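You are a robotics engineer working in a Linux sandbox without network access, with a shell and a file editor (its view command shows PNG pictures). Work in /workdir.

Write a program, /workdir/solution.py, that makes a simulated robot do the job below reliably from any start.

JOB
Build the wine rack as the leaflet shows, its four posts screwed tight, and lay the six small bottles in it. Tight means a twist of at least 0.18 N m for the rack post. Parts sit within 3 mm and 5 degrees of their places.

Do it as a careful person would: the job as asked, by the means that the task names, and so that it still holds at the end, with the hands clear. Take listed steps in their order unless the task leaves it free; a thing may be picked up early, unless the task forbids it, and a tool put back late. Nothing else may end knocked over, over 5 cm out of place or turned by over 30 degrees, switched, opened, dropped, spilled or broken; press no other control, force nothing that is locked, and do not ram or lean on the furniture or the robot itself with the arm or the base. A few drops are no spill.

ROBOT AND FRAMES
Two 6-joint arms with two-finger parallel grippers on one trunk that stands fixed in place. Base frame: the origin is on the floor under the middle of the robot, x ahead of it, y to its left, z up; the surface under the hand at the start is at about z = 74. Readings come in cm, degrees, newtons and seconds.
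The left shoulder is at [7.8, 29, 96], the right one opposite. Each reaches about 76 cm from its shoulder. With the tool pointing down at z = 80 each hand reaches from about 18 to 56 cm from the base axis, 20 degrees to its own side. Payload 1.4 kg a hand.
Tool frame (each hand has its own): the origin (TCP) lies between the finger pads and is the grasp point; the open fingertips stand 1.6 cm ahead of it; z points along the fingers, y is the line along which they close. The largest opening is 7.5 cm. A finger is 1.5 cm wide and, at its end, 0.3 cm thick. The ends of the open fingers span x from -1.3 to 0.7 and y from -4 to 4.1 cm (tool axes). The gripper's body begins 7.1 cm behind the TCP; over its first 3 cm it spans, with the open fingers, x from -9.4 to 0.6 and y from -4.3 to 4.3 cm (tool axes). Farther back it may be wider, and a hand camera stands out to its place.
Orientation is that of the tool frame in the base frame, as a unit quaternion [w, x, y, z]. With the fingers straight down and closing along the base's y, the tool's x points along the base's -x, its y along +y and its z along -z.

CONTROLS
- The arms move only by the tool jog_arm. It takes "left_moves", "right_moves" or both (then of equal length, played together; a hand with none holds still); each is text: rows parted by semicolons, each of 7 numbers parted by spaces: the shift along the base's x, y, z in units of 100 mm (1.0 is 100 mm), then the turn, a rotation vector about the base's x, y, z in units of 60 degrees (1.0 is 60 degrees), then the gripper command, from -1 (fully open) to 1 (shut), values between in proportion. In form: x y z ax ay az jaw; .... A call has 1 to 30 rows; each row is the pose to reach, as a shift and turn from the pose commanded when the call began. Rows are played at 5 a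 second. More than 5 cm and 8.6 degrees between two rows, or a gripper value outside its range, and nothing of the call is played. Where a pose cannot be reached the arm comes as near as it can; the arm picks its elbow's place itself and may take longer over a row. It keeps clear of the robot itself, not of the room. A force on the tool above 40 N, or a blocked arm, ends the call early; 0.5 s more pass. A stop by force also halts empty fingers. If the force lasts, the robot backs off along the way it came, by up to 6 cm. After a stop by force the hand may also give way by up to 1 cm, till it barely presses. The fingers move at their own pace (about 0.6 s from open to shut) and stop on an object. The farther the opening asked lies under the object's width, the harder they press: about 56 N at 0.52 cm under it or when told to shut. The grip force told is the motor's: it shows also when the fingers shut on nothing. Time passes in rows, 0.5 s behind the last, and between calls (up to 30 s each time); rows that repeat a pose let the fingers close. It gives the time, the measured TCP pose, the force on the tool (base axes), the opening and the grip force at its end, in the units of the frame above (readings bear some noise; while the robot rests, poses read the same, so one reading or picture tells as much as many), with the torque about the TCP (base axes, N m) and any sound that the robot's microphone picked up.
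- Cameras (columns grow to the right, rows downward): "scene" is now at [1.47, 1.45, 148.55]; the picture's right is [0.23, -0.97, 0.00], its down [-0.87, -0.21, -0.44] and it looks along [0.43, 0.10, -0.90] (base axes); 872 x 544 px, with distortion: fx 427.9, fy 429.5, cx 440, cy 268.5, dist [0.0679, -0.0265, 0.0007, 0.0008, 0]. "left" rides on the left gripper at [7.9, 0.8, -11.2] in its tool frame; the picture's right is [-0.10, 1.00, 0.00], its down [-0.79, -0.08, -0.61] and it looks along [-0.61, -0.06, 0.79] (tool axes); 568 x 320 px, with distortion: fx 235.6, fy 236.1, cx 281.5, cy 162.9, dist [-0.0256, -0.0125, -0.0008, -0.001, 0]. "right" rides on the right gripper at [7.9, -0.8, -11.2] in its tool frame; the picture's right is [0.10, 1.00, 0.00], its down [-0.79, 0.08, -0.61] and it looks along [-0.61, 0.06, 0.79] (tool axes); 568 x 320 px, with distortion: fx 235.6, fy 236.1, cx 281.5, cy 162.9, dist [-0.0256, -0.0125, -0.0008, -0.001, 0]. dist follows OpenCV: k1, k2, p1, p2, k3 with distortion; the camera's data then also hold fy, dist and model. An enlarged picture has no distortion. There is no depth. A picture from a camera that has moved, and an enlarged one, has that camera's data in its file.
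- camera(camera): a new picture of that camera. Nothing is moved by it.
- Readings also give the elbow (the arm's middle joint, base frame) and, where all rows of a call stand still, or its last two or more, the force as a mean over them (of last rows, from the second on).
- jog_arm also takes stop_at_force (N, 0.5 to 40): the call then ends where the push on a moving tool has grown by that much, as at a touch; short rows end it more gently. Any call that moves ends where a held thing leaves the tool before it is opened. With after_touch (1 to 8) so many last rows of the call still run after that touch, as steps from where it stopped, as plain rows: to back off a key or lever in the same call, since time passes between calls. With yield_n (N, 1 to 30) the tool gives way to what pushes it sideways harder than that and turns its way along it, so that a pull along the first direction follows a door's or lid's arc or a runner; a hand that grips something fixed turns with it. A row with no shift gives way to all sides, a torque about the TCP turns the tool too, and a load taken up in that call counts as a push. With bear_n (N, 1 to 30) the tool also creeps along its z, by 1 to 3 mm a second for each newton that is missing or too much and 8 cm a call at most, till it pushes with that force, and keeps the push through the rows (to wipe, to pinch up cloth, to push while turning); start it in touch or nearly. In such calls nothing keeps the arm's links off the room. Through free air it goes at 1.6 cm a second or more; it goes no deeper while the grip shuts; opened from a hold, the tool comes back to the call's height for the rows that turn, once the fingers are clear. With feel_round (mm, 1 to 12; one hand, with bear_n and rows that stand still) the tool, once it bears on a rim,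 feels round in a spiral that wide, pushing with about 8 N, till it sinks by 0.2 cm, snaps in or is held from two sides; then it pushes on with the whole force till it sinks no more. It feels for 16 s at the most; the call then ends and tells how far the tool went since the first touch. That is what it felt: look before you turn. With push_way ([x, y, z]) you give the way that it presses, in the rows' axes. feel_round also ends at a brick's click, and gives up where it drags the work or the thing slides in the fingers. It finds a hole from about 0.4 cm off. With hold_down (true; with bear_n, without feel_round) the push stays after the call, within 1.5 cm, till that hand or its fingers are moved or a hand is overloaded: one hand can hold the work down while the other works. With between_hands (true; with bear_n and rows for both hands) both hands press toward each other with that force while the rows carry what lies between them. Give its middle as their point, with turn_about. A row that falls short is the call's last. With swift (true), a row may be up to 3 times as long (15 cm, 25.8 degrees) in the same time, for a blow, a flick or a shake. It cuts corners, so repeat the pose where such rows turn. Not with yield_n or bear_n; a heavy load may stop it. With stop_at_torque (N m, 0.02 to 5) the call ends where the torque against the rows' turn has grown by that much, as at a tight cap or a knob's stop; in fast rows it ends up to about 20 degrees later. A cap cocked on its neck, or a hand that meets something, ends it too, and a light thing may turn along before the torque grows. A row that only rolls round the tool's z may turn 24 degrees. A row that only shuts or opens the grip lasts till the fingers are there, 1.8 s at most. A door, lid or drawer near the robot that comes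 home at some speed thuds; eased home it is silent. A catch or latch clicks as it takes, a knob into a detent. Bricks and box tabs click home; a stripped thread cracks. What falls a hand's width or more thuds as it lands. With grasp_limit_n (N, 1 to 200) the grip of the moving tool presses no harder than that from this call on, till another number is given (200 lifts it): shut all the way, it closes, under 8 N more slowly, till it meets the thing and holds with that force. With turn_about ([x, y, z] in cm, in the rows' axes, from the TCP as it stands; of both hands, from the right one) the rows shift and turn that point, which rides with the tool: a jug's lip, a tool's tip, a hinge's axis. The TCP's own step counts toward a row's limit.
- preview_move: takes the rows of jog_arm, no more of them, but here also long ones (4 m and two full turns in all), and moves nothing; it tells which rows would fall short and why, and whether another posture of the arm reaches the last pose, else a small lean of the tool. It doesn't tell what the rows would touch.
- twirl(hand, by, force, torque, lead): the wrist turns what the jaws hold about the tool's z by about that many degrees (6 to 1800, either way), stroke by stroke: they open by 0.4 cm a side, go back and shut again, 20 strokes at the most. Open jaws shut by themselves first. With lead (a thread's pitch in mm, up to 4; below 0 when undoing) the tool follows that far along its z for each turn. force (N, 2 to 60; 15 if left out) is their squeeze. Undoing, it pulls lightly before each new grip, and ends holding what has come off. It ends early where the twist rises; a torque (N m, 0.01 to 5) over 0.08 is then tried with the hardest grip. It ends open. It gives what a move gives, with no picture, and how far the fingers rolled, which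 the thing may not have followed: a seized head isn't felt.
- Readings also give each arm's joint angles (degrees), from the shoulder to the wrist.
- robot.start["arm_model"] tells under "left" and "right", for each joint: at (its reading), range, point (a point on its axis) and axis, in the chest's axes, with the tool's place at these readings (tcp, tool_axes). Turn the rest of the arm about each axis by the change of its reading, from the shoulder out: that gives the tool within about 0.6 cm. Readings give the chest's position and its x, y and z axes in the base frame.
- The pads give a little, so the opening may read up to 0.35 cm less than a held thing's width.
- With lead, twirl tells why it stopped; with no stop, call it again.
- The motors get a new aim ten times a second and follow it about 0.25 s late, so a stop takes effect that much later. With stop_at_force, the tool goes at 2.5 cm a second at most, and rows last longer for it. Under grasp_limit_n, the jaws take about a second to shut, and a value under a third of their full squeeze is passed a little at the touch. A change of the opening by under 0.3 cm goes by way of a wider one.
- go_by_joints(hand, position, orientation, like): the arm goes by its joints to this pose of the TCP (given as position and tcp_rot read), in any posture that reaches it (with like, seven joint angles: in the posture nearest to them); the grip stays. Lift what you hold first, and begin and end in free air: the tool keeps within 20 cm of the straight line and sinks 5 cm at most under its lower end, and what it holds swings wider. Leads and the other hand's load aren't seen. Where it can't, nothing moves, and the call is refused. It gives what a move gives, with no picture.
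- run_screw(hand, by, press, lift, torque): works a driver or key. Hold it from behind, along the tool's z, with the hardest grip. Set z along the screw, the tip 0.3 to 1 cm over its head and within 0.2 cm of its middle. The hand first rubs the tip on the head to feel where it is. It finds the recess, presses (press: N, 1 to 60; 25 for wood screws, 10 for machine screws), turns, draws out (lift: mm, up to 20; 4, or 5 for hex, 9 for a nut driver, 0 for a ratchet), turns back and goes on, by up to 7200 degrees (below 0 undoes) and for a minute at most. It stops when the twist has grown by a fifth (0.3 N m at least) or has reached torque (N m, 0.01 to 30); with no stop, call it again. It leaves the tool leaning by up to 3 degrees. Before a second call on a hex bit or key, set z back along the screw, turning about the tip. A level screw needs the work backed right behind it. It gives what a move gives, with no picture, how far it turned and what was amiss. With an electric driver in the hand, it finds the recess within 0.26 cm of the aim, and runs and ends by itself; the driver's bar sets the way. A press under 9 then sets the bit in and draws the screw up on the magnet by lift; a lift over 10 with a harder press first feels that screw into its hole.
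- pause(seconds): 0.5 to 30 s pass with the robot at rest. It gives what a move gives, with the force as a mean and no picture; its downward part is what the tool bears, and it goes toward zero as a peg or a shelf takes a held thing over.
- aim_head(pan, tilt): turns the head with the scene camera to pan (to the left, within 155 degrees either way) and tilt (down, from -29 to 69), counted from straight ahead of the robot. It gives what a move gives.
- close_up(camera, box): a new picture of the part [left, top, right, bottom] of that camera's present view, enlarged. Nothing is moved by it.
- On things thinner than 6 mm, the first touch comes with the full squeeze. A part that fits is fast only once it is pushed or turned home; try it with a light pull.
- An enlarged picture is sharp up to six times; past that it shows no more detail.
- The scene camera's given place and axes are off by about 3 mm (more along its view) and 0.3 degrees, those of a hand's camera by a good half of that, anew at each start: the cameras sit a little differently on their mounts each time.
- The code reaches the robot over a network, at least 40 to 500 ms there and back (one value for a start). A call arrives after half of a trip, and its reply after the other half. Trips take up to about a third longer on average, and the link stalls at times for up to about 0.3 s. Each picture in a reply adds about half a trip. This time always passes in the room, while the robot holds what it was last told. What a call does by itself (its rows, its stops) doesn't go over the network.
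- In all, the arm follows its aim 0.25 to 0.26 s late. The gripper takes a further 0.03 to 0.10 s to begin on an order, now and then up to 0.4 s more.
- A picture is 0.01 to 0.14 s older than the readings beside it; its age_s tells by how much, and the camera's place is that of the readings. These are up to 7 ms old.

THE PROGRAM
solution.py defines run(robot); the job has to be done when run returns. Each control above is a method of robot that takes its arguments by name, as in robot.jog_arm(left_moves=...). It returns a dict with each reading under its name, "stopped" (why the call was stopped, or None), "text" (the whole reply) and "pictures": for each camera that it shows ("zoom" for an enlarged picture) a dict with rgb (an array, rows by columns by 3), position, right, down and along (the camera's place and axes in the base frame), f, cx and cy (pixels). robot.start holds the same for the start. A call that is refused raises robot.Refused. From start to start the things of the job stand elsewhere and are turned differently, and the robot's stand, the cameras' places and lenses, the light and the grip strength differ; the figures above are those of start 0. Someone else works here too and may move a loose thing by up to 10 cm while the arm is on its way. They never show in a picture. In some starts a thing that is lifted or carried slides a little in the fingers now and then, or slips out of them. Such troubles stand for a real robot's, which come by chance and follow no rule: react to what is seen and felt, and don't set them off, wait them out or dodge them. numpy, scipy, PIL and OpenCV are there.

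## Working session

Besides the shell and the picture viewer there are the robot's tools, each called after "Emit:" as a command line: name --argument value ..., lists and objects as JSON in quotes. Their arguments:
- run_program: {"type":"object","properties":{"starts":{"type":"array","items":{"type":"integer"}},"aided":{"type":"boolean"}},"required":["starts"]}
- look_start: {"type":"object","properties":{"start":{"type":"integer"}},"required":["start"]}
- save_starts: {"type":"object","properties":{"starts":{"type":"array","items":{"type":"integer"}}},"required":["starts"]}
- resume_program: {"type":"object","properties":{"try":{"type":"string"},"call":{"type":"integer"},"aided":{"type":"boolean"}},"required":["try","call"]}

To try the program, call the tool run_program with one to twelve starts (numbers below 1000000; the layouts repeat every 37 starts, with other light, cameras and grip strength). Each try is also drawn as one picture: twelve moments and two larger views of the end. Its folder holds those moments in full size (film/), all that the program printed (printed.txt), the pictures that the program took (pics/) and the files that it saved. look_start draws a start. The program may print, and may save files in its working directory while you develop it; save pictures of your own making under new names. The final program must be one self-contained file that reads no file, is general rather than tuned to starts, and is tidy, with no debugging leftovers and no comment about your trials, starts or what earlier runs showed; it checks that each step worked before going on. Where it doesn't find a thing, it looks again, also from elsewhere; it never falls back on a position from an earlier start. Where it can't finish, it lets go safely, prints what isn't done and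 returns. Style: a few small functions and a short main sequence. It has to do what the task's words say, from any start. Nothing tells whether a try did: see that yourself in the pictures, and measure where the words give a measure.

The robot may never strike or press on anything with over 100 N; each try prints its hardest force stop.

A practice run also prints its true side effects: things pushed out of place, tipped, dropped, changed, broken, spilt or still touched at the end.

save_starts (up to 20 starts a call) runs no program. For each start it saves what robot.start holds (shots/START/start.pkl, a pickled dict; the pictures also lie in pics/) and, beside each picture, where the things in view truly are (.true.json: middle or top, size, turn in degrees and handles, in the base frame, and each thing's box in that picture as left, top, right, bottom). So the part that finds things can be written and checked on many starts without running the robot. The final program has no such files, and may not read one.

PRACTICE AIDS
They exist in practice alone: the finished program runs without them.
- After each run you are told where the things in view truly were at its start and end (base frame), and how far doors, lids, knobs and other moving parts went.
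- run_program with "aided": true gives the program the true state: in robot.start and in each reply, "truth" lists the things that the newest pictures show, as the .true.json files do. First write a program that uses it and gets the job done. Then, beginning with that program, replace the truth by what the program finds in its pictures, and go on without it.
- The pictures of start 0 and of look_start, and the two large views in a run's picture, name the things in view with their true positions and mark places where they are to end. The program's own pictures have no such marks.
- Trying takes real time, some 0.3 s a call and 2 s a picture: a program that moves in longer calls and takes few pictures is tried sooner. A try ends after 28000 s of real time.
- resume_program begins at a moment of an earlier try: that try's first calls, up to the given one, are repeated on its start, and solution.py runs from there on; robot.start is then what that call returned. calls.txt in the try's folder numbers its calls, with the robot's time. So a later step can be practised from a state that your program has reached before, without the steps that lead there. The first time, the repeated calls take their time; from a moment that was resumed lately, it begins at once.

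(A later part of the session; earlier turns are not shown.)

```bash
cd /workdir; cat src/e_arm.py src/f_cell.py
```

```text
# ---------------------------------------------------------------- the robot

PARK = np.array([-125, 8, 78, 80, 90, 0.0])
LAG = np.array([0.45, 1.3, 1.0, 1.0, 0.9, 0.9])
POSTURE, WIDE = 0.4, 7.5
LEANS = np.linspace(-10, 10, 21)
HEAD_VIEW, HAND_VIEW = np.array([872, 544]), (568, 320)


class Link:
    """Calls the robot's controls and keeps the newest readings."""

    def __init__(self, robot):
        self.robot, self.now = robot, robot.start

    def __call__(self, control, **arguments):
        try:
            reply = getattr(self.robot, control)(**arguments)
        except self.robot.Refused as why:
            raise Trouble(f'{control} was refused: {why}') from None
        self.now = {**self.now, **reply}
        return reply

    def picture(self, camera, box):
        shot = next(iter(self('close_up', camera=camera, box=[int(v) for v in box])['pictures'].values()))
        T = shift(*shot['position'])
        T[:3, :3] = Rotation.from_matrix(np.c_[shot['right'], shot['down'], shot['along']]).as_matrix()
        return Picture(shot['rgb'], T, shot['f'], (shot['cx'], shot['cy']))


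def finger_section(z):
    """A finger's least x and its thickness at z (tool axes)."""
    return np.interp(z, [-6.5, -2.5, 1.6], [-9.4, -3.6, -0.8]), np.interp(z, [-6.5, -2.5, 1.6], [2.4, 1.1, 0.3])


@functools.cache
def hand_balls(side, width):
    """Balls that fill the hand (tool frame); those far from the pads include some slack."""
    balls = []
    for z in (1.45, 0.7, -0.2, -1.2, -2.4, -3.7, -5.0, -6.3):
        back, thick = finger_section(z)
        r = thick / 2
        for x in np.linspace(0.7 - r, back + r, int((0.7 - back) / max(0.8, 2 * r)) + 2):
            balls += [(x, way * (width / 2 + r), z, 1.2 * r) for way in (-1, 1)]
    balls += [(x, y, -8.7, 2.0) for x in (-0.7, -3.2, -5.6, -8.1) for y in (-3, -1, 1, 3)]
    balls += [(-4.4, 0, z, 3.8) for z in (-12, -15, -18)] + [(x, 0.5 * side, -13, 1.7) for x in (1, 3.5, 6)]
    return np.array(balls + [(8.8, 0.8 * side, -12.3, 2.4)])


LINK_BALLS = {0: np.array([(0, 0, z, 6) for z in (20, 26)], float),
              1: np.array([(x, 0, 1 + x / 5, 5.5) for x in (5, 10, 15, 20)]),
              2: np.array([(0, 0, 0, 5), (3.7, 0, 1, 4.5)]),
              3: np.array([(0, 0, 0, 4), (0, 0, 4, 4.5), (0, 0, 7, 3.5)])}


class Arm:
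    """One arm. Its joints truly stand at reading + offset, and their friction makes them stop short of their aim."""

    def __init__(self, link, name):
        self.link, self.name, self.side = link, name, SIDE[name]
        self.aim, self.jaw, self.way = self.reading, WIDE, np.ones(6)
        self.lag, self.sag = LAG.copy(), np.zeros(6)
        self.held, self.grip = None, None
        # The hand starts turned by some degrees from its reading, but only some millimetres beside it.
        causes = np.eye(15)
        causes[12:, :6] = -jacobian(self.side, self.reading)[:3]
        causes *= [0.7, 0.8, 0.8, 3.5, 2, 2.5, *[POSTURE] * 6, 0.5, 0.6, 0.4]
        self.errors, self.doubt = np.zeros(15), causes @ causes.T

    @property
    def reading(self):
        return np.delete(self.link.now[f'{self.name}_joint angles'], 2)

    @property
    def offset(self):
        return self.errors[:6] + self.errors[6:12]

    @property
    def q(self):
        return self.reading + self.offset

    @property
    def T(self):
        return shift(*self.errors[12:]) @ forward(self.side, self.q)

    @property
    def width(self):
        return self.link.now[f'{self.name}_width']

    @property
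    def torque(self):
        return self.link.now[f'{self.name}_torque']

    @property
    def parked(self):
        return np.abs(self.q - PARK).max() < 8

    def reach(self, T):
        """Joint angles for tool poses, and their margin from the limits."""
        q, spare = inverse(self.side, shift(*-self.errors[12:]) @ T)
        return q, np.minimum(np.minimum(q - self.offset - LOWEST, HIGHEST - q + self.offset).min(-1), 8 * spare)

    def nearest(self, T):
        """Like reach, but where a pose is just out of reach the tool leans a little."""
        poses = T.reshape(-1, 4, 4)
        ahead = shift(*poses[:, :3, 3].T) @ turn('z', -self.side * self.reach(poses)[0][:, 0])
        q, margin = self.reach(ahead @ turn('y', LEANS[:, None]) @ inv(ahead) @ poses)
        best = (margin.clip(max=0.5) - 0.1 * np.abs(LEANS[:, None])).argmax(0), np.arange(len(poses))
        return q[best].reshape(*T.shape[:-2], 6), margin[best]

    def joints(self, T):
        q, margin = self.nearest(T)
        if margin.min() < -0.5:
            raise Trouble(f'out of the {self.name} arm\'s reach')
        return q

    def balls(self, q, width=None, loaded=False):
        """Centres (one set for each row of q) and radii of the balls that fill arm, hand and load."""
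        frames = links(self.side, q)
        hand = hand_balls(self.side, round(max(self.width, self.jaw) if width is None else width, 1))
        parts = [(frames[k], balls) for k, balls in LINK_BALLS.items()] + [(frames[-1], hand)]
        if loaded and self.held:
            parts.append((frames[-1] @ self.grip, self.held.kind.balls))
        return np.concatenate([apply(T, b[:, :3]) for T, b in parts], -2) + self.errors[12:], np.concatenate([b[:, 3] for _, b in parts])

    # -------- moving

    def rows(self, aims):
        moves = between(forward(self.side, self.aim), forward(self.side, np.array(aims))) / TWIST_UNITS / [10, 10, 10, 60, 60, 60]
        return ';'.join(' '.join(f'{v:.5f}' for v in (*row, 1 - 2 * self.jaw / WIDE)) for row in moves)

    def paced(self, aims, pace):
        """The aims with more between them, so that no row goes farther than pace cm."""
        out = [self.aim]
        for aim in np.clip(aims, LOWEST, HIGHEST):
            way = forward(self.side, np.linspace(out[-1], aim, 9))
            cm, deg = apart(way[:-1], way[1:])
            out += list(np.linspace(out[-1], aim, 2 + int(8 * max(cm.max() / pace, deg.max() / min(8.2, 3 * pace))))[1:])
        return out[1:]

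    def play(self, aims, pace=3.0, **options):
        """Sends the motors through these aims. Gives why the arm stopped early, or None."""
        aims = self.paced(aims, pace)
        while aims:
            turns = apart(forward(self.side, self.aim), forward(self.side, np.array(aims[:30])))[1]
            count = int(np.cumprod(turns < 168).sum())
            stopped = self.link('jog_arm', **{f'{self.name}_moves': self.rows(aims[:count])}, **options)['stopped']
            self.aim, aims = self.reading if stopped else aims[count - 1], aims[count:]
            self.carry()
            if stopped:
                return stopped

    def push(self, aims, pace=3.0, **options):
        stopped = self.play(aims, pace, **options)
        if stopped:
            raise Trouble(f'the {self.name} arm was stopped: {stopped}')

    def carry(self):
        if self.held:
            self.held.T = self.T @ self.grip

    def leads(self, path):
        """Aims that take the joints along the path in spite of their friction."""
        aims, last, lead = [], self.q, self.aim - self.reading
        for q in path:
            moving = np.abs(q - last) > 0.1
            self.way = np.where(moving, np.sign(q - last), self.way)
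            lead, last = np.where(moving, self.sag + self.lag * self.way, lead), np.where(moving, q, last)
            aims.append(q - self.offset + lead)
        return aims

    def follow(self, path, pace=3.0, free=True):
        """Takes the joints along a path. Where that ends in free air, what they lack tells of their friction and load."""
        moving = np.abs(np.array(path) - self.q).max(0) > 0.1
        aims = self.leads(path)
        self.push(aims + aims[-1:], pace)
        if free:
            error = np.clip(path[-1] - self.q, -1, 1) * moving
            self.sag = np.clip(self.sag + 0.5 * error, -3, 3)
            self.lag = np.clip(self.lag + 0.25 * error * self.way + 0.05 * (LAG - self.lag), 0.4 * LAG, 1.8 * LAG)

    def glide(self, T, pace=1.0, free=True):
        """Takes the tool along a straight line."""
        self.follow(self.joints(straight(self.T, T, pace, 2.5 * pace)), 1.5 * pace + 2, free)

    def withdraw(self, T):
        """Takes the tool along a straight line, as far as it reaches."""
        q, margin = self.nearest(straight(self.T, T))
        self.follow(q[:max(1, np.cumprod(margin > -2).sum())], 3.5)

    def settle(self, T, within, tries=3):
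        """Corrects the tool's pose till it is near enough; height counts half."""
        for _ in range(tries):
            if norm((T - self.T)[:3, 3] * [1, 1, 0.5]) < within and apart(T, self.T)[1] < 8 * within:
                return
            self.glide(T)

    def wiggle(self, T, size, rows=16):
        """Aims at T while each joint swings across its friction by some degrees more."""
        aim = self.joints(T) - self.offset + self.sag
        swing = np.sin(2 * np.pi * np.arange(1, rows + 1)[:, None] / [4.3, 5.2, 6.1, 4.7, 3.9, 7.3] + RNG.uniform(0, 6.3, 6))
        self.push([*(aim + swing * (self.lag + size * np.array([1, 1, 1, 1.7, 1.7, 3]))), aim], 4.5)

    def relax(self):
        """Stops pressing."""
        self.push([self.reading + self.sag])

    def set_jaw(self, width, **options):
        self.jaw = float(np.clip(width, 0, WIDE))
        self.push([self.aim] * 3, **options)

    def resync(self):
        """Makes the motors' aim known again."""
        now = self.link.now
        self.link('go_by_joints', hand=self.name, position=now[f'{self.name}_position'], orientation=now[f'{self.name}_tcp_rot'],
                  like=now[f'{self.name}_joint angles'])
        self.aim, self.sag = np.delete(now[f'{self.name}_joint angles'], 2), np.zeros(6)

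    # -------- the joints' errors: a lasting part, one that changes with the posture, and a shift of the whole arm

    def forget_posture(self, degrees):
        keep = np.r_[np.ones(6), np.full(6, np.exp(-degrees / 40)), np.ones(3)]
        self.errors *= keep
        self.doubt = self.doubt * np.outer(keep, keep) + np.diag(1 - keep ** 2) * POSTURE ** 2

    def pose_doubt(self):
        H = np.c_[np.tile(jacobian(self.side, self.q), 2), np.eye(6, 3)]
        return H, H @ self.doubt @ H.T + spread(0.03, 0.05)

    def learn(self, T, cov):
        """Takes in that the tool was seen at T."""
        for _ in range(2):
            H, before = self.pose_doubt()
            gain = self.doubt @ H.T @ inv(before)
            self.errors += gain @ between(self.T, T)
        after = inv(inv(before) + inv(cov + spread(0.1, 0.2)))
        self.doubt -= gain @ (before - after) @ gain.T
        self.carry()

    def picture(self):
        """What the hand's camera sees, with the fingers masked."""
        picture = self.link.picture(self.name, (0, 0, *HAND_VIEW))
        picture.T = self.T @ inv(forward(self.side, self.reading)) @ picture.T
        for way in (-1, 1):
            for ends in ((1.7, -2.5), (-2.5, -7.1)):
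                picture.hide(apply(self.T, np.array([
                    (x, way * (self.width / 2 + y), z) for z in ends for back, thick in [finger_section(z)] for x in (0.7, back) for y in (0, thick)])))
        picture.hide(apply(self.T, grid((0.8, -9.4), (-4.4, 4.4), (-6.9, -10.1))))
        return picture


# ---------------------------------------------------------------- the cell: what is where, looking at it, and moving through it

def block(name, size, T):
    return Thing(Kind(name, size, [Slab(size, 0.05)]), T)


class Cell:
    """things holds all that has been found; those that are built in are also in rack, and posts not yet tight also in slack."""

    def __init__(self, robot):
        self.link = Link(robot)
        self.arms = [Arm(self.link, name) for name in SIDE]
        self.things, self.rack, self.slack, self.wary = [], [], [], True
        self.fixed = [block('trunk', (40, 90, 30), shift(-3.5, 0, 58.5)), block('neck', (16, 16, 70), shift(0, 0, 88))]
        self.fixed += [block('shoulder', (13, 13, 12), shift(6, y, 88)) for y in (-30, 30)]
        self.head, self.head_fix, self.lens = None, np.eye(4), robot.start['pictures']['scene']['dist']

    def all(self, *kinds):
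        return [t for t in self.things if t.kind in kinds]

    def loose(self, kinds=LOOSE):
        return [t for t in self.all(*kinds) if t not in self.rack and all(t is not arm.held for arm in self.arms)]

    @property
    def base(self):
        return self.rack[0]

    def release(self, thing):
        """Counts the thing as loose again."""
        self.rack, self.slack = ([t for t in things if t is not thing] for things in (self.rack, self.slack))

    # -------- looking

    def head_boxes(self, points):
        u = (self.head.pixels(points) - self.head.centre) / self.head.f
        r2 = (u ** 2).sum(1, keepdims=True).clip(0, 1.5)
        u = u * (1 + self.lens[0] * r2 + self.lens[1] * r2 ** 2) * self.head.f + self.head.centre
        return u.min(0), u.max(0)

    def head_picture(self, low, high):
        """An enlarged picture from the head that holds this box of its view, with the arms masked."""
        half = HEAD_VIEW * np.clip(((high - low) / HEAD_VIEW).max(), 0.22, 1) / 2
        middle = np.clip((low + high) / 2, half, HEAD_VIEW - half)
        picture = self.link.picture('scene', np.r_[middle - half, middle + half])
        picture.T = self.head_fix @ picture.T
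        picture.hide(grid((5, 16.5), (-45, 45), 88.5))
        for arm in self.arms:
            picture.hide_balls(*arm.balls(arm.q, arm.width))
        return picture

    def close_up(self, things, margin=12):
        low, high = self.head_boxes(np.vstack([t.balls[0] for t in things]))
        return self.head_picture(low - margin, high + margin)

    def overview(self):
        """The whole table from the head, with both arms out of the way."""
        for arm in self.arms:
            self.park(arm)
        low, high = np.clip(self.head_boxes(grid((18, 84), (-78, 78), TABLE)), 0, HEAD_VIEW)
        size = HEAD_VIEW * (high[0] - low[0] + 24) / 3 / HEAD_VIEW[0]
        corners = grid(np.linspace(low[0], high[0] - size[0], 3), (high[1] - size[1], high[1] - 2 * size[1] + 10))
        return mosaic([self.head_picture(corner, corner + size) for corner in corners])

    def look(self, arm):
        """Takes a picture with the hand's camera and learns from the things in it where the hand truly is."""
        picture, T = arm.picture(), arm.T
        riders = {rider: inv(T) @ rider.T for rider in (picture, arm.held) if rider}
        landmarks = [t for t in self.things if t is not arm.held and t.dist(T[:3, 3], 40) < 40]
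        doubt, fits = arm.pose_doubt()[1], []

        def ride(tool):
            for rider, mount in riders.items():
                rider.T = tool @ mount

        for cov in (1.5 * doubt, 3 * doubt + spread(0.8, 1.2), 3 * doubt + spread(0.8, 1.2)):
            ride(inv(search(picture, landmarks, self.things, T[:3, 3], cov)) @ T)
            after = adjust([picture], landmarks, self.things, [(riders, T[:3, 3], cov)])[1]
            found, counts = np.array([(0, 0)] + [support(picture, t, self.things) for t in landmarks]).T
            fits.append(((found @ counts - 20) / max(1, counts.sum()), picture.T @ inv(riders[picture]), after))
            ride(T)
            if fits[-1][0] > 0.68:
                break
        share, seen, after = max(fits, key=lambda fit: fit[0])
        if share > 0.5:
            arm.learn(seen, after)
            ride(seen)
            arm.carry()
        return picture, share > 0.5

    def track(self, picture, things, cov, centre=None):
        """Fits things, as one body, to a picture. Gives the share of their edges that are found, and how many show."""
        centre, before = things[0].middle if centre is None else centre, [t.T for t in things]
        motion = search(picture, things, self.things, centre, cov)
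        for thing in things:
            thing.T = motion @ thing.T
        adjust([picture], things, self.things, [(things, centre, cov)])
        found, counts = np.array([support(picture, t, self.things) for t in things]).T
        share = found @ counts / max(counts.sum(), 1)
        if share < 0.5 or counts.sum() < 25:
            for thing, T in zip(things, before):
                thing.T = T
        return share, counts.sum()

    # -------- moving

    def gaps(self, centres, radii, skip=()):
        """For the table and each obstacle, how far each set of balls keeps from it."""
        low, high = centres.reshape(-1, 3).min(0) - 9, centres.reshape(-1, 3).max(0) + 9
        gaps = {None: (centres[..., 2] - TABLE - radii).min(-1)}
        for thing in self.fixed + self.things:
            reach = np.abs(thing.T[:3, :3]) @ thing.kind.size / 2
            if thing not in skip and (thing.middle + reach > low).all() and (thing.middle - reach < high).all():
                gaps[thing] = (thing.dist(centres, 9.0) - radii).min(-1)
        return gaps

    def clearance(self, arm, q):
        return np.min(list(self.gaps(*arm.balls(q, loaded=True), [arm.held]).values()), 0)

    def route(self, arm, goal):
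        """Joint angles to pass through to the goal, clear of everything."""
        ends = np.array([arm.q, goal])
        tight = self.clearance(arm, ends)
        weight = np.array([1, 1, 0.8, 0.5, 0.45, 0.3])

        def free(a, b):
            q = np.linspace(a, b, 2 + int(np.abs((b - a) * weight).sum() / 2))
            need = np.minimum(2.2, (tight - 0.3 + 0.05 * np.abs((q[:, None] - ends) * weight).sum(-1)).min(1))
            return (self.clearance(arm, q) > need).all()

        def grow(tree, target):
            near = min(tree, key=lambda path: norm((path[-1] - target) * weight))
            q = near[-1] + (target - near[-1]) * min(1, 20 / norm((target - near[-1]) * weight))
            if free(near[-1], q):
                tree.append(near + [q])
                return tree[-1]

        if free(*ends):
            return [goal]
        trees = [[ends[0]]], [[goal]]
        for k in range(1200):
            target = ends[0] + RNG.uniform() * (goal - ends[0]) + RNG.normal(size=6) * RNG.uniform(5, 20 + k / 10) - [0, 8, 4, 0, 0, 0]
            new = grow(trees[k % 2], np.clip(target, LOWEST + 6, HIGHEST - 6))
            if new:
                other = min(trees[1 - k % 2], key=lambda path: norm((path[-1] - new[-1]) * weight))
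                if free(new[-1], other[-1]):
                    path = (new + other[::-1])[::1 - 2 * (k % 2)]
                    break
        else:
            raise Trouble(f'no free way for the {arm.name} arm')
        for _ in range(25):
            i, j = np.sort(RNG.integers(len(path) - 1, size=2))
            a, b = (path[k] + RNG.uniform() * (path[k + 1] - path[k]) for k in (i, j))
            if i < j and free(a, b):
                path[i + 1:j + 1] = [a, b]
        return path[1:]

    def travel(self, arm, goal):
        for other in self.arms:
            if other is not arm and np.abs(goal - PARK).max() > 1:
                self.park(other)
        path = self.route(arm, goal)
        arm.forget_posture(norm(goal - arm.q))
        arm.follow(path)
        if np.abs(goal - arm.q).max() > 3.5:
            arm.resync()
            arm.follow([goal])

    def park(self, arm):
        if not arm.parked:
            self.travel(arm, PARK)


# ---------------------------------------------------------------- taking stock

ALL_KINDS = (BASE, LEAFLET, BOARD, *LOOSE)
LOOKOUTS = ((30, 8, 82, 82, 90, 45), (-25, 20, 70, 80, 100, -65), (5, 38, 46, 82, 80, -105))
MORE_LOOKOUTS = ((-15, 35, 47, 82, 90, 110), (-55, 10, 80, 82, 90, -70), (25, 30, 56, 82, 90, -112))


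def lacking(cell):
    return [kind for kind in ALL_KINDS if len(cell.all(kind)) < kind.count]


def weed(cell, picture):
    """Forgets the loose things that are not where the picture should show them, and gives them."""
    lost = [t for t in cell.loose() + cell.slack if gone(picture, t, cell.things)]
    for thing in lost:
        cell.release(thing)
        cell.things.remove(thing)
    return lost


def look_around(cell, view, anyway=()):
    """Looks down on the table from above all things, for those that the head's view lacks; last, makes do with fainter finds."""
    pictures = [view]
    for lookouts, arm, k in itertools.product((LOOKOUTS, MORE_LOOKOUTS), cell.arms, range(3)):
        if lookouts is anyway or lacking(cell):
            cell.travel(arm, np.array(lookouts[k], float))
            picture, placed = cell.look(arm)
            if placed:
                pictures.append(picture)
                for some in pictures[::-1] if weed(cell, picture) else [picture]:
                    find(some, cell.things, lacking(cell))
    for strict, picture in itertools.product((0.75, 0.6), pictures):
        if lacking(cell):
            sure = list(cell.things)
            find(picture, cell.things, lacking(cell), strict)
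            cell.things = [t for t in cell.things if t in sure or not any(gone(other, t, cell.things) for other in pictures)]


def get_ready(cell):
    """Clears the head's view, finds everything, and learns how the cameras and the joints err."""
    for arm in cell.arms:
        arm.resync()
        arm.push([arm.aim + [0, -12, 0, -8, 0, 0], np.r_[PARK[0], -12, 100, 70, PARK[4:]], PARK], 4)
    cell.link('aim_head', pan=0, tilt=60)
    cell.head = cell.link.picture('scene', (0, 0, *HEAD_VIEW))
    view = cell.overview()
    find(view, cell.things, ALL_KINDS)
    parts, given = cell.all(BASE, *LOOSE), view.T
    adjust([view], parts, cell.things, [([view], view.eye, spread([0.02, 0.02, 0.4], [0.3, 0.3, 0.01]))]
           + [([t], t.middle, sliding(1, 2)) for t in parts], (3, 2, 1.5, 1.2))
    for thing in cell.all(BOARD, LEAFLET):
        refine(view, thing, cell.things, sliding(0.5, 1))
    cell.head_fix = view.T @ inv(given)
    cell.head.T = cell.head_fix @ cell.head.T
    look_around(cell, view, anyway=LOOKOUTS)
    if not cell.all(BASE):
        raise Trouble('the base was not found')
    cell.rack = cell.all(BASE)


def survey(cell):
    """Finds out anew where everything is."""
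    view = cell.overview()
    if not any(cell.track(view, cell.rack, sliding(cm, 3 * cm))[0] > 0.6 for cm in (0.5, 2, 5, 5, 8, 8)):
        raise Trouble('the rack was not found')
    for thing in cell.all(BOARD) + cell.loose():
        cell.track(view, [thing], leeway(thing, 0.4))
    weed(cell, view)
    find(view, cell.things, lacking(cell))
    look_around(cell, view)
```

```bash
cd /workdir; cat src/g_plan.py src/i_base.py src/j_job.py
```

```text
# ---------------------------------------------------------------- planning how a thing gets to its place

APPROACH, LIFT = 7.0, 5.0
RELAY, BLOCKED, UNCHECKED = 3.0, 10.0, 1.0


class Grasp(NamedTuple):
    """The tool's pose in the thing's frame, what lies between the pads, and whether the thing can be built in like this."""
    G: np.ndarray
    width: float
    cost: float
    final: bool = False


def round_grasp(height, tilt, roll, back=0.0):
    """tilt is counted from the thing's top; with roll 0 the camera is on the side of its top."""
    return shift(back, 0, height) @ turn('y', 180 + tilt) @ turn('z', roll)


def bar_grasps(width, floor, places):
    """Across a bar, with the fingertips at the height floor; places holds x, cost and final."""
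    grasps = []
    for (x, cost, final), tilt in itertools.product(places, (0, -15, 15, -30, 30, -45)):
        G = turn('y', 180 + tilt)
        lowest = apply(G, grid((-0.8, 0.7), 0, 1.6))[:, 2].min()
        grasps.append(Grasp(shift(x, 0, floor - lowest) @ G, width, cost + (tilt / 30) ** 2, final))
    return grasps


RAIL_GRASPS = bar_grasps(2.0, 0.7, [(-3.75, 0, True), (3.75, 0, True), (-10.6, 3, False), (10.6, 3, False)])
GRASPS = {
    BOTTLE_RAIL: RAIL_GRASPS,
    NECK_RAIL: RAIL_GRASPS,
    TIE: bar_grasps(2.4, 0.15, [(0, 0, True), (-2.5, 0.8, True), (2.5, 0.8, True), (-5.5, 2, False), (5.5, 2, False)]),
    POST: [Grasp(round_grasp(5.2, 15, 180), 2.5, 0, True)]
    + [Grasp(round_grasp(5.2, tilt, roll), 2.5, 0.3) for tilt in (0, 35, 50) for roll in (0, 180)]
    + [Grasp(round_grasp(5.8, 63, 180), 2.5, 2)]
    + [Grasp(round_grasp(4.5, tilt, roll, 0.7), 2.5, 1) for tilt in (50, 90, 125) for roll in (0, 180)],
    BOTTLE: [Grasp(round_grasp(7.5, tilt, roll), 5.0, abs(tilt - 65) / 60, True) for tilt in (42, 52, 62, 90, 115) for roll in (0, 180)]
    + [Grasp(round_grasp(3.5, tilt, roll), 5.0, 2) for tilt in (120, 140) for roll in (0, 180)]
    + [Grasp(round_grasp(16, tilt, roll), 2.45, 1.5) for tilt, roll in ((0, 0), (30, 180), (60, 180), (90, 0))],
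    STUD: [Grasp(round_grasp(3.5, tilt, 180), 0.8, abs(tilt - 15) / 40) for tilt in (0, 15, 35)]}


class Step(NamedTuple):
    """The arm takes the thing with the tool at source and lets go of it at goal. blockers would be in the way."""
    cost: float
    arm: Arm
    thing: Thing
    grasp: Grasp
    source: np.ndarray
    goal: np.ndarray
    final: bool
    blockers: list


def strain(margin):
    return np.where(margin > 2, 2.5 * np.exp(-margin.clip(0) / 6), np.inf)


def judge(cell, arm, thing, T, grasp, sweep=1, opening=1.4):
    """Cost of each symmetric way to hold the thing at T, and for each the loose things in the way.

    With sweep, so many ways in a row have to be free."""
    tools = T @ thing.kind.symmetries @ grasp.G
    ways = np.stack([tools @ shift(z=-d) for d in np.linspace(0, APPROACH, 4)] + [shift(z=d) @ tools for d in (LIFT / 2, LIFT)], 1)
    q, margin = arm.reach(ways)
    centres, radii = arm.balls(q, grasp.width + opening)
    gaps = {t: gap.min(1) for t, gap in cell.gaps(centres, radii, [thing]).items()}
    gaps[thing] = (Thing(thing.kind, T).dist(centres[:, :4], 7.0) - radii).min((1, 2)) + 0.3
    costs, blocked = strain(margin.min(1)), {}
    for other, gap in gaps.items():
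        if other is None or other is thing or other.kind in (BOARD, BASE):
            costs += np.where(gap > -0.05, 0.3 * np.exp(-gap.clip(0) / 0.5), np.inf)
        elif other in cell.loose():
            blocked[other] = gap < 0.2
            costs += np.where(blocked[other], BLOCKED, 3 * np.exp(-gap.clip(0) / 0.6))
        else:
            gap = gap - (1 if other.kind is LEAFLET else 0 if other in cell.rack else 0.3)
            costs += np.where(gap > 0.1, 3 * np.exp(-gap.clip(0) / 0.6), np.inf)
    worst = np.argmax([np.roll(costs, k) for k in range(sweep)], 0)
    worst = (np.arange(len(costs)) - worst) % len(costs)
    return costs[worst], [[t for t in blocked if blocked[t][k]] for k in worst]


def rough_costs(arm, kind, poses):
    """For each pose and grasp, a guess at the cost that heeds only the arm's reach and the table."""
    tools = poses[:, None, None] @ kind.symmetries @ np.array([g.G for g in GRASPS[kind]])[:, None]
    hand = hand_balls(arm.side, 4.0)[::3]
    above = (tools[..., 2, :3] @ hand[:, :3].T - hand[:, 3]).min(-1) + tools[..., 2, 3] > TABLE - 0.3
    costs = np.full(above.shape, np.inf)
    costs[above] = strain(np.minimum(arm.reach(tools[above])[1], arm.reach(shift(z=LIFT) @ tools[above])[1]))
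    return costs.min(-1) + UNCHECKED


def free_spots(cell, thing, rests, count):
    """Poses in which the thing may be put down, on the boards, near them or on the base, and their costs."""
    flats, kind, n = cell.all(BOARD, BASE), thing.kind, 10 * count
    corners = np.vstack([apply(t.T, grid((-1, 1), (-1, 1), 0) * t.kind.size / 2) for t in flats])
    low, high = corners.min(0) - [2, 11, 0], corners.max(0) + [5, 11, 0]
    place, yaw = RNG.uniform(low, high, (n, 3)), RNG.uniform(0, 360, n)
    place[::3, 1], yaw[::2] = RNG.normal(cell.base.middle[1], 10, len(place[::3])), np.round(yaw[::2] / 90) * 90
    place[:, 2] = level(place, flats)
    T = shift(*place.T) @ turn('z', yaw) @ np.array(rests)[RNG.integers(len(rests), size=n)]
    centres, radii = apply(T, kind.balls[:, :3]), kind.balls[:, 3]
    foot = np.concatenate([centres[:, ::2] + d for d in grid((-1, 1), (-1, 1), 0) * (0.5 + 0.4 * kind.size[1])], 1)
    rise, outer = level(foot, flats) - place[:, 2:], norm((foot - place[:, None])[..., :2], axis=-1) > max(7, 0.25 * kind.size[0])
    firm = (((rise == 0) | (rise < 0) & outer) & ((foot > low) & (foot < high))[..., :2].all(-1)).all(1)
    T, centres = T[firm], centres[firm]
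    gap = (norm(centres[:, :, None] - apply(cell.base.T, STUDS + UP * 3), axis=-1).min(2) - radii).min(1)
    gap = np.min([gap] + [g for t, g in cell.gaps(centres, radii, [thing, *flats]).items() if t], 0)
    T, gap = T[gap > 1.5][:count], gap[gap > 1.5][:count]
    return T, np.exp(-gap / 4) + 1.5 * (T[:, 2, 2] < 0.5) + norm(T[:, :3, 3] - thing.middle, axis=1) / 60


def cheapest_chain(costs, first_spot, first_goal):
    """costs[pose, hold] lists the starts, then the spots for regrasping, then the goals.

    Gives the least cost and the chain of (pose, hold), each pair of which is one carry."""
    starts, spots, goals = np.split(costs, [first_spot, first_goal])
    so_far, chains, best = starts.min(0), [[(s, h)] for h, s in enumerate(starts.argmin(0))], (np.inf, [])
    for _ in range(3):
        total = so_far + goals
        goal, hold = np.unravel_index(total.argmin(), total.shape)
        if total.min() < best[0]:
            best = total.min(), chains[hold] + [(first_goal + goal, hold)]
        if not len(spots):
            break
        down = so_far + spots
        up, came = down.min(1, keepdims=True) + spots + RELAY, down.argmin(1)
        so_far, chains = up.min(0), [chains[came[s]] + [(first_spot + s, came[s]), (first_spot + s, h)] for h, s in enumerate(up.argmin(0))]
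    return best


def starting_poses(thing):
    """A bar may also be taken as if it were rolled a little: the pads turn it to fit."""
    rolls = np.array([0] if thing.kind.round else [0, -12, 12])
    return thing.T @ shift(z=np.abs(rolls) / 30) @ turn('x', rolls), np.abs(rolls) / 3


def first_step(cell, thing, goals, goal_costs, final, relays, limit):
    """The first carry of the cheapest way to one of the goals, or None. Only the holds that look best are judged in full."""
    kind, (starts, start_costs) = thing.kind, starting_poses(thing)
    spots, spot_costs = free_spots(cell, thing, kind.rests[:1 + kind.round], relays) if relays else (np.zeros((0, 4, 4)), [])
    poses, holds = np.concatenate([starts, spots, goals]), list(itertools.product(cell.arms, GRASPS[kind]))
    first_spot, first_goal = len(starts), len(starts) + len(spots)
    extra = (np.r_[start_costs, spot_costs, goal_costs][:, None] + [grasp.cost for _, grasp in holds]) / 2
    extra[first_goal:, [final and not grasp.final for _, grasp in holds]] = np.inf
    costs, judged = np.hstack([rough_costs(arm, kind, poses) for arm in cell.arms]) + extra, {}
    while True:
        total, chain = cheapest_chain(costs, first_spot, first_goal)
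        fresh = [link for link in chain if link not in judged]
        if total >= limit:
            return None
        if not fresh:
            break
        pose, hold = min(fresh, key=lambda link: first_spot <= link[0] < first_goal)
        arm, grasp = holds[hold]
        ways, blockers = judge(cell, arm, thing, poses[pose], grasp, 7 if final and kind is POST and pose >= first_goal else 1)
        judged[pose, hold] = poses[pose] @ kind.symmetries[ways.argmin()], blockers[ways.argmin()]
        costs[pose, hold] = ways.min() + extra[pose, hold]
        if len(judged) % 100 == 0:
            costs += [[2.0 * ((p, h) not in judged) for h in range(len(holds))] for p in range(len(poses))]
    (arm, grasp), (source, here), (goal, there) = holds[chain[0][1]], judged[chain[0]], judged[chain[1]]
    return Step(total, arm, thing, grasp, source, goal, final and len(chain) == 2, here + there + judged[chain[-1]][1])


def best_step(cell, things, goals, goal_costs=None, final=True):
    """The best next carry for getting one of the things to one of the goals."""
    best, goal_costs = None, np.zeros(len(goals)) if goal_costs is None else goal_costs
    for relays, thing in itertools.product((0, 150, 500), things * bool(len(goals))):
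        if not best or best.cost > {0: 0, 150: RELAY + 4 * UNCHECKED, 500: 2 * BLOCKED}[relays]:
            best = first_step(cell, thing, goals, goal_costs, final, relays, best.cost if best else 4 * BLOCKED) or best
    if not best:
        raise Trouble(f'no way to move a {things[0].kind.name}')
    return best


def step_aside(cell, thing):
    """A carry that takes the thing away from where it is, and keeps it from the rack and the strip between the boards."""
    spots, costs = free_spots(cell, thing, thing.kind.rests[:1 + (thing.T[2, 2] < 0.5 and thing.kind.round)], 400)
    sideways = np.abs(apply(spots, thing.kind.balls[:, :3])[..., 1] - building_site(cell)[1, 3]).min(1)
    ok = (sideways > 22) & (norm(spots[:, :3, 3] - thing.T[:3, 3], axis=1) > 10)
    crowding = 4 * np.exp((22 - sideways) / 8) * (thing.kind is BOTTLE)
    return best_step(cell, [thing], spots[ok], (2 * costs + crowding)[ok], final=False)


def building_site(cell):
    """Where both arms reach the base well: crosswise between the boards, its y pointing away from the robot."""
    boards = cell.all(BOARD)
    y = np.mean([t.middle[1] for t in boards]) if len(boards) == 2 else cell.base.middle[1]
    return shift(37.5, y, TABLE) @ turn('z', -90)


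# ---------------------------------------------------------------- dragging the base to where both arms reach it

GYRATION = 10.0
RIM = np.r_[grid(np.linspace(-15.5, 15.5, 7), (-7.8, 7.8), 0.5), grid((-15.5, 15.5), (-2.6, 2.6), 0.5)]


def dragged(T, stud, ways, steps):
    """The poses that the base passes through while one stud is moved, again and again, by each of the ways."""
    poses = [np.tile(T, (len(ways), 1, 1))]
    for _ in range(steps):
        r = poses[-1][:, :3, :3] @ stud
        spin = np.cross(r, ways)[:, 2] / (GYRATION ** 2 + stud @ stud)
        at = poses[-1][:, :3, 3] + r
        poses.append(shift(*(at + ways).T) @ turn('z', np.degrees(spin)) @ shift(*-at.T) @ poses[-1])
    return np.stack(poses[1:], 1)


def base_is_placed(cell):
    offset = inv(building_site(cell)) @ cell.base.T
    return abs(offset[1, 3]) < 4 and abs(offset[0, 3]) < 6 and abs(offset[1, 0]) < 0.18


def drags(cell):
    """All drags (stud, shift, poses passed), those that bring the base nearest to the building site first."""
    site, ways, found = building_site(cell), ring((0, 0, 0), 1, 24)[0], []
    for stud in STUDS:
        poses = dragged(cell.base.T, stud, ways, 16)
        rim = apply(poses, RIM)
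        far = np.min([((rim - apply(site @ S, RIM)) ** 2).sum(-1).mean(-1) for S in BASE.symmetries], 0) ** 0.5
        for thing in cell.all(BOARD, LEAFLET):
            def depth(P):
                return (thing.kind.size[:2] / 2 + 0.3 - np.abs(apply(inv(thing.T), P)[..., :2])).min(-1).max(-1).clip(0)
            crush = depth(rim) if thing.kind is BOARD else (1.5 - thing.dist(rim).min(-1)).clip(0)
            far += 6 * np.maximum.accumulate((crush - crush[:, 0].min()).clip(0), 1)
        found += [(far[k, n] + 0.08 * n, stud, ways[k] * (n + 1), poses[k, :n + 1]) for k, n in enumerate(1 + far[:, 1:].argmin(1))]
    return [drag[1:] for drag in sorted(found, key=lambda drag: drag[0])]


def drag_step(cell, stud, way, poses):
    """How to make this drag, or None if no arm can."""
    thing, steps = Thing(STUD, cell.base.T @ shift(*stud)), []
    rest = copy.copy(cell)
    rest.things = [t for t in cell.things if t is not cell.base]
    for arm, grasp in itertools.product(cell.arms, GRASPS[STUD]):
        ways = [judge(rest, arm, thing, shift(*way * part) @ thing.T, grasp) for part in (0, 0.5, 1.1)]
        costs = np.max([costs for costs, _ in ways], 0) + grasp.cost
        source, k = thing.T @ STUD.symmetries[costs.argmin()], costs.argmin()
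        steps.append(Step(costs.min(), arm, thing, grasp, source, shift(*way) @ source, False, [t for _, blockers in ways for t in blockers[k]]))
    step = min(steps, key=lambda step: step.cost)
    swept = apply(poses, BASE.balls[:, :3])
    step.blockers.extend(t for t in cell.loose() if t.dist(swept).min() < 1.8 and t.dist(swept).min() < t.dist(cell.base.balls[0]).min() + 0.3)
    return step if step.cost < np.inf else None


def drag_base(cell):
    """Makes one drag by a stud; or, if things are in its way, takes one of them aside."""
    for stud, way, poses in drags(cell)[:40]:
        step = drag_step(cell, stud, way, poses)
        if step and step.blockers:
            return perform(cell, step)
        if step:
            break
    else:
        raise Trouble('the base is out of reach')
    arm = step.arm
    reach_for(cell, step, cell.rack)
    shut(arm, step.grasp, 25)
    start = arm.T
    try:
        arm.glide(shift(*way + 0.7 * unit(way)) @ start, 0.7, free=False)
    finally:
        cell.base.T = dragged(cell.base.T, stud, ((arm.T - start)[:3, 3] * [1, 1, 0] / 16)[None], 16)[0, -1]
        let_go(arm, 2.5)
    if cell.track(cell.close_up(cell.rack, 30), cell.rack, sliding(1.2, 7))[0] < 0.6:
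        raise Trouble('the base is not where it should be')


# ---------------------------------------------------------------- the job

def rail_slots(z):
    return [(BOTTLE_RAIL, [shift(0, 5.5, z)]), (NECK_RAIL, [shift(0, -5.5, z)])]


def bottle_slots(z):
    return [(BOTTLE, [shift(x, BOTTLE_SHIFT, z + BOTTLE_AXIS) @ turn('x', 90) for x in (-7.5, 0, 7.5)])]


UPPER = SLAB + TAB + POST_BODY
LEAFLET_STEPS = {'the lower rails': rail_slots(SLAB),
                 'the posts': [(POST, [shift(x, y, SLAB + TAB) for x, y, _ in STUDS])],
                 'the lower bottles': bottle_slots(SLAB),
                 'the upper rails': rail_slots(UPPER),
                 'the cross ties': [(TIE, [shift(x, 0, UPPER + TAB) @ turn('z', 90) for x in (-13.5, 13.5)])],
                 'the upper bottles': bottle_slots(UPPER)}


def empty_slots(cell, kind, slots):
    built = [apply(inv(cell.base.T), t.middle) for t in cell.rack if t.kind is kind]
    return [slot for slot in slots if all(norm(apply(slot, kind.middle) - middle) > 2 for middle in built)]


def to_do(cell):
    """The steps of the leaflet that are not done, each with a kind of thing and the slots still empty for it."""
    steps = [(name, kind, empty_slots(cell, kind, slots)) for name, groups in LEAFLET_STEPS.items() for kind, slots in groups]
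    return [(name, kind, slots) for name, kind, slots in steps if slots or kind is POST and cell.slack]


def work(cell):
    """Does the next thing that has to be done."""
    if len(cell.rack) == 1:
        if not base_is_placed(cell):
            return drag_base(cell)
        cell.base.T = cell.base.T @ BASE.symmetries[int(cell.base.T[0, 1] < 0)]
    if cell.slack:
        return tighten_again(cell, cell.slack[0])
    _, kind, slots = to_do(cell)[0]
    if not cell.loose([kind]):
        raise Trouble(f'no {kind.name} was found')
    perform(cell, best_step(cell, cell.loose([kind]), cell.base.T @ np.array(slots)))


def free_hand(cell, arm, urgent):
    """Leaves the hand empty and clear of everything."""
    if arm.held and arm.width < 0.4:
        cell.things.remove(arm.held)
        arm.held = None
    if arm.held and urgent:
        leave_here(cell, arm)
    elif arm.held:
        if cell.clearance(arm, arm.q) < 2:
            arm.withdraw(shift(z=LIFT) @ arm.T)
        put_away(cell, arm)
    elif not arm.parked and cell.clearance(arm, arm.q) < 1.5:
        let_go(arm)


def persist(cell):
    """Works till all is done. After a trouble, everything is put down and looked for anew."""
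    troubles, built = [], 0
    for _ in range(150):
        try:
            if troubles and troubles[-1]:
                for arm in cell.arms:
                    free_hand(cell, arm, troubles[-4:] == [True] * 4)
                survey(cell)
            if not to_do(cell):
                return
            cell.wary = not any(troubles[-1:])
            work(cell)
            troubles.append(False)
        except (Trouble, ValueError) as trouble:
            print(f'trouble: {trouble}')
            troubles.append(True)
        if len(cell.rack) - len(cell.slack) > built:
            troubles, built = troubles[-1:], len(cell.rack) - len(cell.slack)
        if sum(troubles) > 10:
            return


def clear_away(cell):
    for arm, urgent in itertools.product(cell.arms, (False, True)):
        try:
            free_hand(cell, arm, urgent)
            cell.park(arm)
        except Trouble as trouble:
            print(f'trouble: {trouble}')


def run(robot):
    cell = Cell(robot)
    try:
        get_ready(cell)
    except Trouble as trouble:
        return print(f'{trouble}; nothing is done')
    persist(cell)
    clear_away(cell)
    left = dict.fromkeys(name for name, _, _ in to_do(cell))
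    print(f'not done: {", ".join(left)}' if left else 'done')
```

```bash
cd /workdir; cat src/h_handle.py
```

```text
# ---------------------------------------------------------------- taking things and putting them down

def sight(cell, arm, body, cov):
    """Looks with the hand's camera and makes sure of where these things, one body, are."""
    picture, _ = cell.look(arm)
    if cell.track(picture, body, cov)[0] < 0.5:
        raise Trouble(f'the {body[0].kind.name} is not where it was')
    return picture


def reach_for(cell, step, body):
    """Brings the open fingers round the step's thing (a part of body), looking at it again and again on the way."""
    arm, tool = step.arm, step.source @ step.grasp.G
    hold, openings = inv(body[0].T) @ tool, (3.0, 2.4, 1.9, 1.4)
    costs = [judge(cell, arm, step.thing, step.source, step.grasp, opening=opening)[0][0] + 0.25 * k for k, opening in enumerate(openings)]
    q, margin = arm.reach(shift(z=np.array([12.0, 8, 4, 0])) @ tool @ shift(z=-APPROACH))
    arm.set_jaw(step.grasp.width + openings[np.argmin(costs)])
    cell.travel(arm, q[np.argmax(np.minimum(margin / 2, cell.clearance(arm, q)).clip(max=1.5))])
    picture, _ = cell.look(arm)
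    if cell.wary and weed(cell, picture):
        raise Trouble('something has been moved')
    cell.track(picture, body, leeway(body[0], 0.5))
    cell.travel(arm, arm.joints(body[0].T @ hold @ shift(z=-APPROACH)))
    sight(cell, arm, body, leeway(body[0], 0.5))
    arm.glide(body[0].T @ hold @ shift(z=-0.55 * APPROACH))
    sight(cell, arm, body, leeway(body[0], 0.25))
    arm.glide(body[0].T @ hold @ shift(z=-0.4 * APPROACH))
    arm.settle(body[0].T @ hold @ shift(z=-0.4 * APPROACH), 0.3)
    arm.glide(body[0].T @ hold)
    arm.settle(body[0].T @ hold, 0.2)


def shut(arm, grasp, force):
    arm.set_jaw(0, grasp_limit_n=force)
    if abs(arm.width - grasp.width) > 0.4:
        arm.push([arm.aim] * 5)
    if abs(arm.width - grasp.width) > 0.4:
        arm.set_jaw(grasp.width + 2)
        raise Trouble('the fingers did not close on it')


def squared(kind, grip):
    """The thing's pose in the hand once the pads have centred it and turned it to fit."""
    across = unit(np.cross(grip[:3, 2], [0, 1, 0]))
    side = np.cross(across, grip[:3, 2]) if kind.round else grip[:3, 1]
    grip = twist(np.r_[0, 0, 0, np.cross(side * np.sign(side[1]), [0, 1, 0])], np.zeros(3)) @ grip
    return shift(y=-grip[1, 3]) @ grip


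def see_grip(cell, arm, picture, doubt=1.0):
    """Sees how the held thing sits in the fingers; it may have slid or turned between the pads. False if it is not made out."""
    axes = np.kron(np.eye(2), arm.T[:3, :3])
    slight, slid = spread([0.15, 0.15, 0.15], [0.5, doubt, 0.5]), spread([0.9, 0.15, 0.9], [0.7, 9, 0.7])
    tries, before = [], arm.held.T
    for cov, handicap in ((slight, 0), (slid, 0.06), (slid, 0.06)):
        arm.held.T = before
        tries.append((cell.track(picture, [arm.held], axes @ cov @ axes.T, arm.T[:3, 3])[0] - handicap, arm.held.T))
        if tries[-1][0] > 0.78:
            break
    share, arm.held.T = max(tries, key=lambda pair: pair[0])
    arm.grip = inv(arm.T) @ arm.held.T
    return share > 0.45


def check_grip(cell, arm, picture, doubt=1.0):
    if not see_grip(cell, arm, picture, doubt):
        raise Trouble(f'the {arm.held.kind.name} does not sit in the fingers as it should')


def pick(cell, step):
    arm, thing, planned = step.arm, step.thing, inv(step.thing.T) @ step.source
    reach_for(cell, step, [thing])
    shut(arm, step.grasp, 200)
    arm.held, arm.grip = thing, squared(thing.kind, inv(arm.T) @ thing.T @ planned)
    arm.withdraw(shift(z=LIFT) @ arm.T)
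    check_grip(cell, arm, cell.look(arm)[0], 2)


def let_go(arm, opening=1.5):
    arm.relax()
    arm.held = None
    arm.set_jaw(max(arm.jaw, arm.width + opening * (arm.jaw == 0)))
    arm.withdraw(arm.T @ shift(z=-APPROACH))


def carry(cell, arm, goal, height=LIFT):
    cell.travel(arm, arm.joints(shift(z=height) @ goal @ inv(arm.grip)))


def set_down(cell, arm, goal):
    thing = arm.held
    carry(cell, arm, goal)
    see_grip(cell, arm, cell.look(arm)[0])
    for height in (2, 0.8):
        arm.glide(shift(z=height) @ goal @ inv(arm.grip))
    arm.glide(shift(z=-0.35) @ goal @ inv(arm.grip), 0.5, free=False)
    thing.T = shift(*(thing.T - goal)[:2, 3]) @ goal
    let_go(arm, 2)
    sight(cell, arm, [thing], leeway(thing, 0.7))


def put_away(cell, arm):
    """Puts what the hand holds on the nearest free spot."""
    thing, grasp = arm.held, Grasp(inv(arm.grip), arm.width, 0)
    spots, costs = free_spots(cell, thing, thing.kind.rests[:1 + thing.kind.round], 300)
    for spot in spots[np.argsort(costs)]:
        ways = judge(cell, arm, thing, spot, grasp)[0]
        if ways.min() < BLOCKED / 2:
            return set_down(cell, arm, spot @ thing.kind.symmetries[ways.argmin()])
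    raise Trouble(f'no room to put the {thing.kind.name} down')


def leave_here(cell, arm):
    """Lowers what the hand holds till it meets something, and lets go."""
    q, margin = arm.nearest(shift(z=-np.arange(0, 40, 0.5)) @ arm.T)
    arm.follow(q[:1 + np.cumprod((margin > 0) & (cell.clearance(arm, q) > -0.3))[1:].sum()], free=False)
    let_go(arm)


# ---------------------------------------------------------------- building things in

class Fitting:
    """The thing that an arm holds, and its place in the base's frame."""

    def __init__(self, cell, arm, place):
        self.cell, self.arm, self.thing, self.place = cell, arm, arm.held, place
        self.aside = np.eye(4)

    def tool(self, height):
        return shift(z=height) @ self.cell.base.T @ self.place @ self.aside @ inv(self.arm.grip)

    def off(self, place):
        """How far the thing's ends are from a place, in the base's axes."""
        ends = self.thing.kind.ends
        return apply(inv(self.cell.base.T) @ self.thing.T, ends) - apply(place, ends)

    @property
    def miss(self):
        return self.off(self.place)

    def watch(self, doubt=1.0):
        check_grip(self.cell, self.arm, sight(self.cell, self.arm, self.cell.rack, sliding(0.3, 0.7)), doubt)

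    def arrive(self, height):
        """Brings the thing over its place, and makes sure that the hand has room there with the grip as it now is."""
        cell, arm = self.cell, self.arm
        carry(cell, arm, cell.base.T @ self.place, max(LIFT, height + 3))
        self.watch()
        centres, radii = arm.balls(arm.joints(self.tool(0)))
        if min(cell.gaps(centres, radii, [self.thing]).values()) < -0.5:
            raise Trouble(f'the {self.thing.kind.name} has slid in the fingers')

    def hover(self, height, within):
        """Comes down in steps. As they all go one way the joints' friction stays the same, and each can make up for the last one's error."""
        for attempt in range(3):
            self.arm.glide(self.tool(height + 1.9))
            if attempt == 0:
                self.watch()
            for above in (1.2, 0.6, 0):
                self.arm.glide(self.tool(height + above))
            if norm(self.off(self.place @ self.aside)[:2 - (self.thing.kind is POST), :2], axis=1).max() < within * (1 + attempt / 3):
                return

    def thread(self, pin, seat):
        """Puts the thing's holes over pins that reach so high above its place, till it is no higher than seat."""
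        self.arrive(pin)
        for attempt in range(12):
            self.hover(pin + 0.3, 0.12)
            self.arm.glide(self.tool(pin - 1), 0.5, free=False)
            for size in (None, 0.3, 0.6, 0.8):
                self.watch(2)
                highest = self.miss[:, 2].max()
                if highest < seat and np.abs(self.miss[0, :2]).max() < 0.35:
                    return
                if highest > pin - 0.3 or size == 0.8 or np.abs(self.miss[:, :2]).max() > 0.6:
                    break
                if size:
                    self.arm.wiggle(self.tool(seat - 1.3), size)
                else:
                    self.arm.glide(self.tool(seat - 1), 0.6, free=False)
            self.arm.withdraw(shift(z=pin + 1.5 - self.miss[:, 2].min()) @ self.arm.T)
            x, y, yaw = RNG.normal(size=3) * min(0.025 * attempt, 0.1)
            self.aside = shift(x, y) @ turn('z', 3 * yaw)
        raise Trouble(f'the {self.thing.kind.name} does not go on')

    def lay(self):
        """Lays a bottle into the notches."""
        self.arrive(0)
        for attempt in range(6):
            self.hover(0.4, 0.2)
            self.arm.glide(self.tool(-0.3), 0.5, free=False)
            self.watch(2)
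            if np.abs(self.miss[:, 1]).max() < 0.15 + 0.02 * attempt and np.abs(self.miss).max() < 0.45:
                return
        raise Trouble('the bottle does not lie well')

    def finish(self):
        """Lets go, and sees that the thing sits in its place."""
        cell, thing = self.cell, self.thing
        let_go(self.arm)
        picture = sight(cell, self.arm, cell.rack, sliding(0.3, 0.7))
        if cell.track(picture, [thing], spread(0.25, 1))[0] < 0.5 or np.abs(self.miss).max() > 0.4:
            raise Trouble(f'the {thing.kind.name} does not sit in its place')
        thing.T = cell.base.T @ self.place
        if thing.kind is BOTTLE:
            axes = np.kron(np.eye(2), thing.T[:3, :3])
            cell.track(picture, [thing], axes @ spread([0.03, 0.03, 0.3], 0.1) @ axes.T)
            if np.abs(self.miss[:, 1]).max() > 0.27:
                raise Trouble('the bottle lies too far in or out')
        cell.rack.append(thing)


# ---------------------------------------------------------------- screwing the posts

SQUEEZE, FREE, TIGHT, LONGEST_STROKE = 200, 0.22, 0.42, 165


def stroke_ends(cell, arm, post, grasp):
    """The angles about the post, counted from its x, between which the hand is free to turn."""
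    free = judge(cell, arm, post, post.T, grasp, opening=2.4)[0] < BLOCKED / 2
    up, down = (15 * np.argmin(np.r_[way[:12], False]) for way in (free[1:], free[:0:-1]))
    if up + down < 45:
        raise Trouble('no room to turn the post')
    up = min(up, max(LONGEST_STROKE - down, (LONGEST_STROKE + up - down) / 2))
    return up, -min(down, LONGEST_STROKE - up)


def screw(cell, arm, post, grasp):
    """Turns a post, which the fingers are round, stroke by stroke till it withstands a firm twist."""
    top, bottom = stroke_ends(cell, arm, post, grasp)

    def angle():
        return heading((inv(post.T) @ arm.T @ inv(grasp.G))[:3, 0])

    def arc(by, tool, height):
        turns = turn('z', np.linspace(0, by, 2 + int(abs(by) / 7.5))[1:])
        return arm.nearest(post.T @ shift(z=height) @ turns @ inv(post.T) @ tool)[0]

    def withstands(tool):
        for by in (5, 9, 13):
            arm.push(arm.leads(arc(-by, tool, 0)[[-1, -1, -1]]))
            if not FREE < arm.torque[2] < TIGHT:
                break
        return arm.torque[2] >= TIGHT

    for stroke in range(1900 // int(top - bottom)):
        shut(arm, grasp, SQUEEZE)
        if stroke and withstands(arm.T):
            return let_go(arm, 2.4)
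        if angle() > bottom + 5:
            arm.play(arm.leads(arc(bottom - angle(), arm.T, -0.15)), stop_at_torque=0.3)
        arm.held = None
        arm.set_jaw(grasp.width + 2.4)
        arm.follow(arc(top - angle(), post.T @ turn('z', angle()) @ grasp.G, 0.1))
        if stroke % 4 == 0:
            sight(cell, arm, cell.rack, sliding(0.3, 0.7))
        arm.settle(shift(z=0.1) @ post.T @ turn('z', top) @ grasp.G, 0.2)
    raise Trouble('the post does not get tight')


def tighten(cell, arm, post, grasp):
    """Screws the post, and sees that it has gone all the way down."""
    screw(cell, arm, post, grasp)
    seen = Thing(POST, post.T)
    picture = sight(cell, arm, cell.rack, sliding(0.3, 0.7))
    refine(picture, seen, [t for t in cell.things if t is not post], spread(0.2, 1))
    if seen.middle[2] - post.middle[2] > 0.3:
        raise Trouble('the post is not screwed down')
    cell.slack.remove(post)


def tighten_again(cell, post):
    grasp = GRASPS[POST][0]
    costs = [judge(cell, arm, post, post.T, grasp, 7)[0] for arm in cell.arms]
    arm, way = np.unravel_index(np.argmin(costs), np.shape(costs))
    if costs[arm][way] > BLOCKED / 2:
        raise Trouble('the post is out of reach')
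    post.T = post.T @ POST.symmetries[way]
    reach_for(cell, Step(0, cell.arms[arm], post, grasp, post.T, post.T, True, []), cell.rack)
    tighten(cell, cell.arms[arm], post, grasp)


# ---------------------------------------------------------------- one carry

def build_in(cell, step, place):
    fitting, thing = Fitting(cell, step.arm, place), step.thing
    if thing.kind is POST:
        fitting.thread(STUD_TOP - SLAB - TAB, 0.72)
        step.arm.held, thing.T = None, cell.base.T @ place
        cell.rack.append(thing)
        cell.slack.append(thing)
        return tighten(cell, step.arm, thing, step.grasp)
    if thing.kind is BOTTLE:
        fitting.lay()
    else:
        fitting.thread((STUD_TOP if place[2, 3] < STUD_TOP else SLAB + TAB + POST.size[2]) - place[2, 3], 0.5)
    fitting.finish()


def perform(cell, step):
    """Makes one carry; or, if things are in its way, takes one of them aside."""
    for _ in range(3):
        if step.blockers:
            step = step_aside(cell, step.blockers[0])
    if step.blockers:
        raise Trouble(f'too much is in the way of the {step.thing.kind.name}')
    place = inv(cell.base.T) @ step.goal
    pick(cell, step)
    if step.final:
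        build_in(cell, step, place)
    else:
        set_down(cell, step.arm, step.goal)
```

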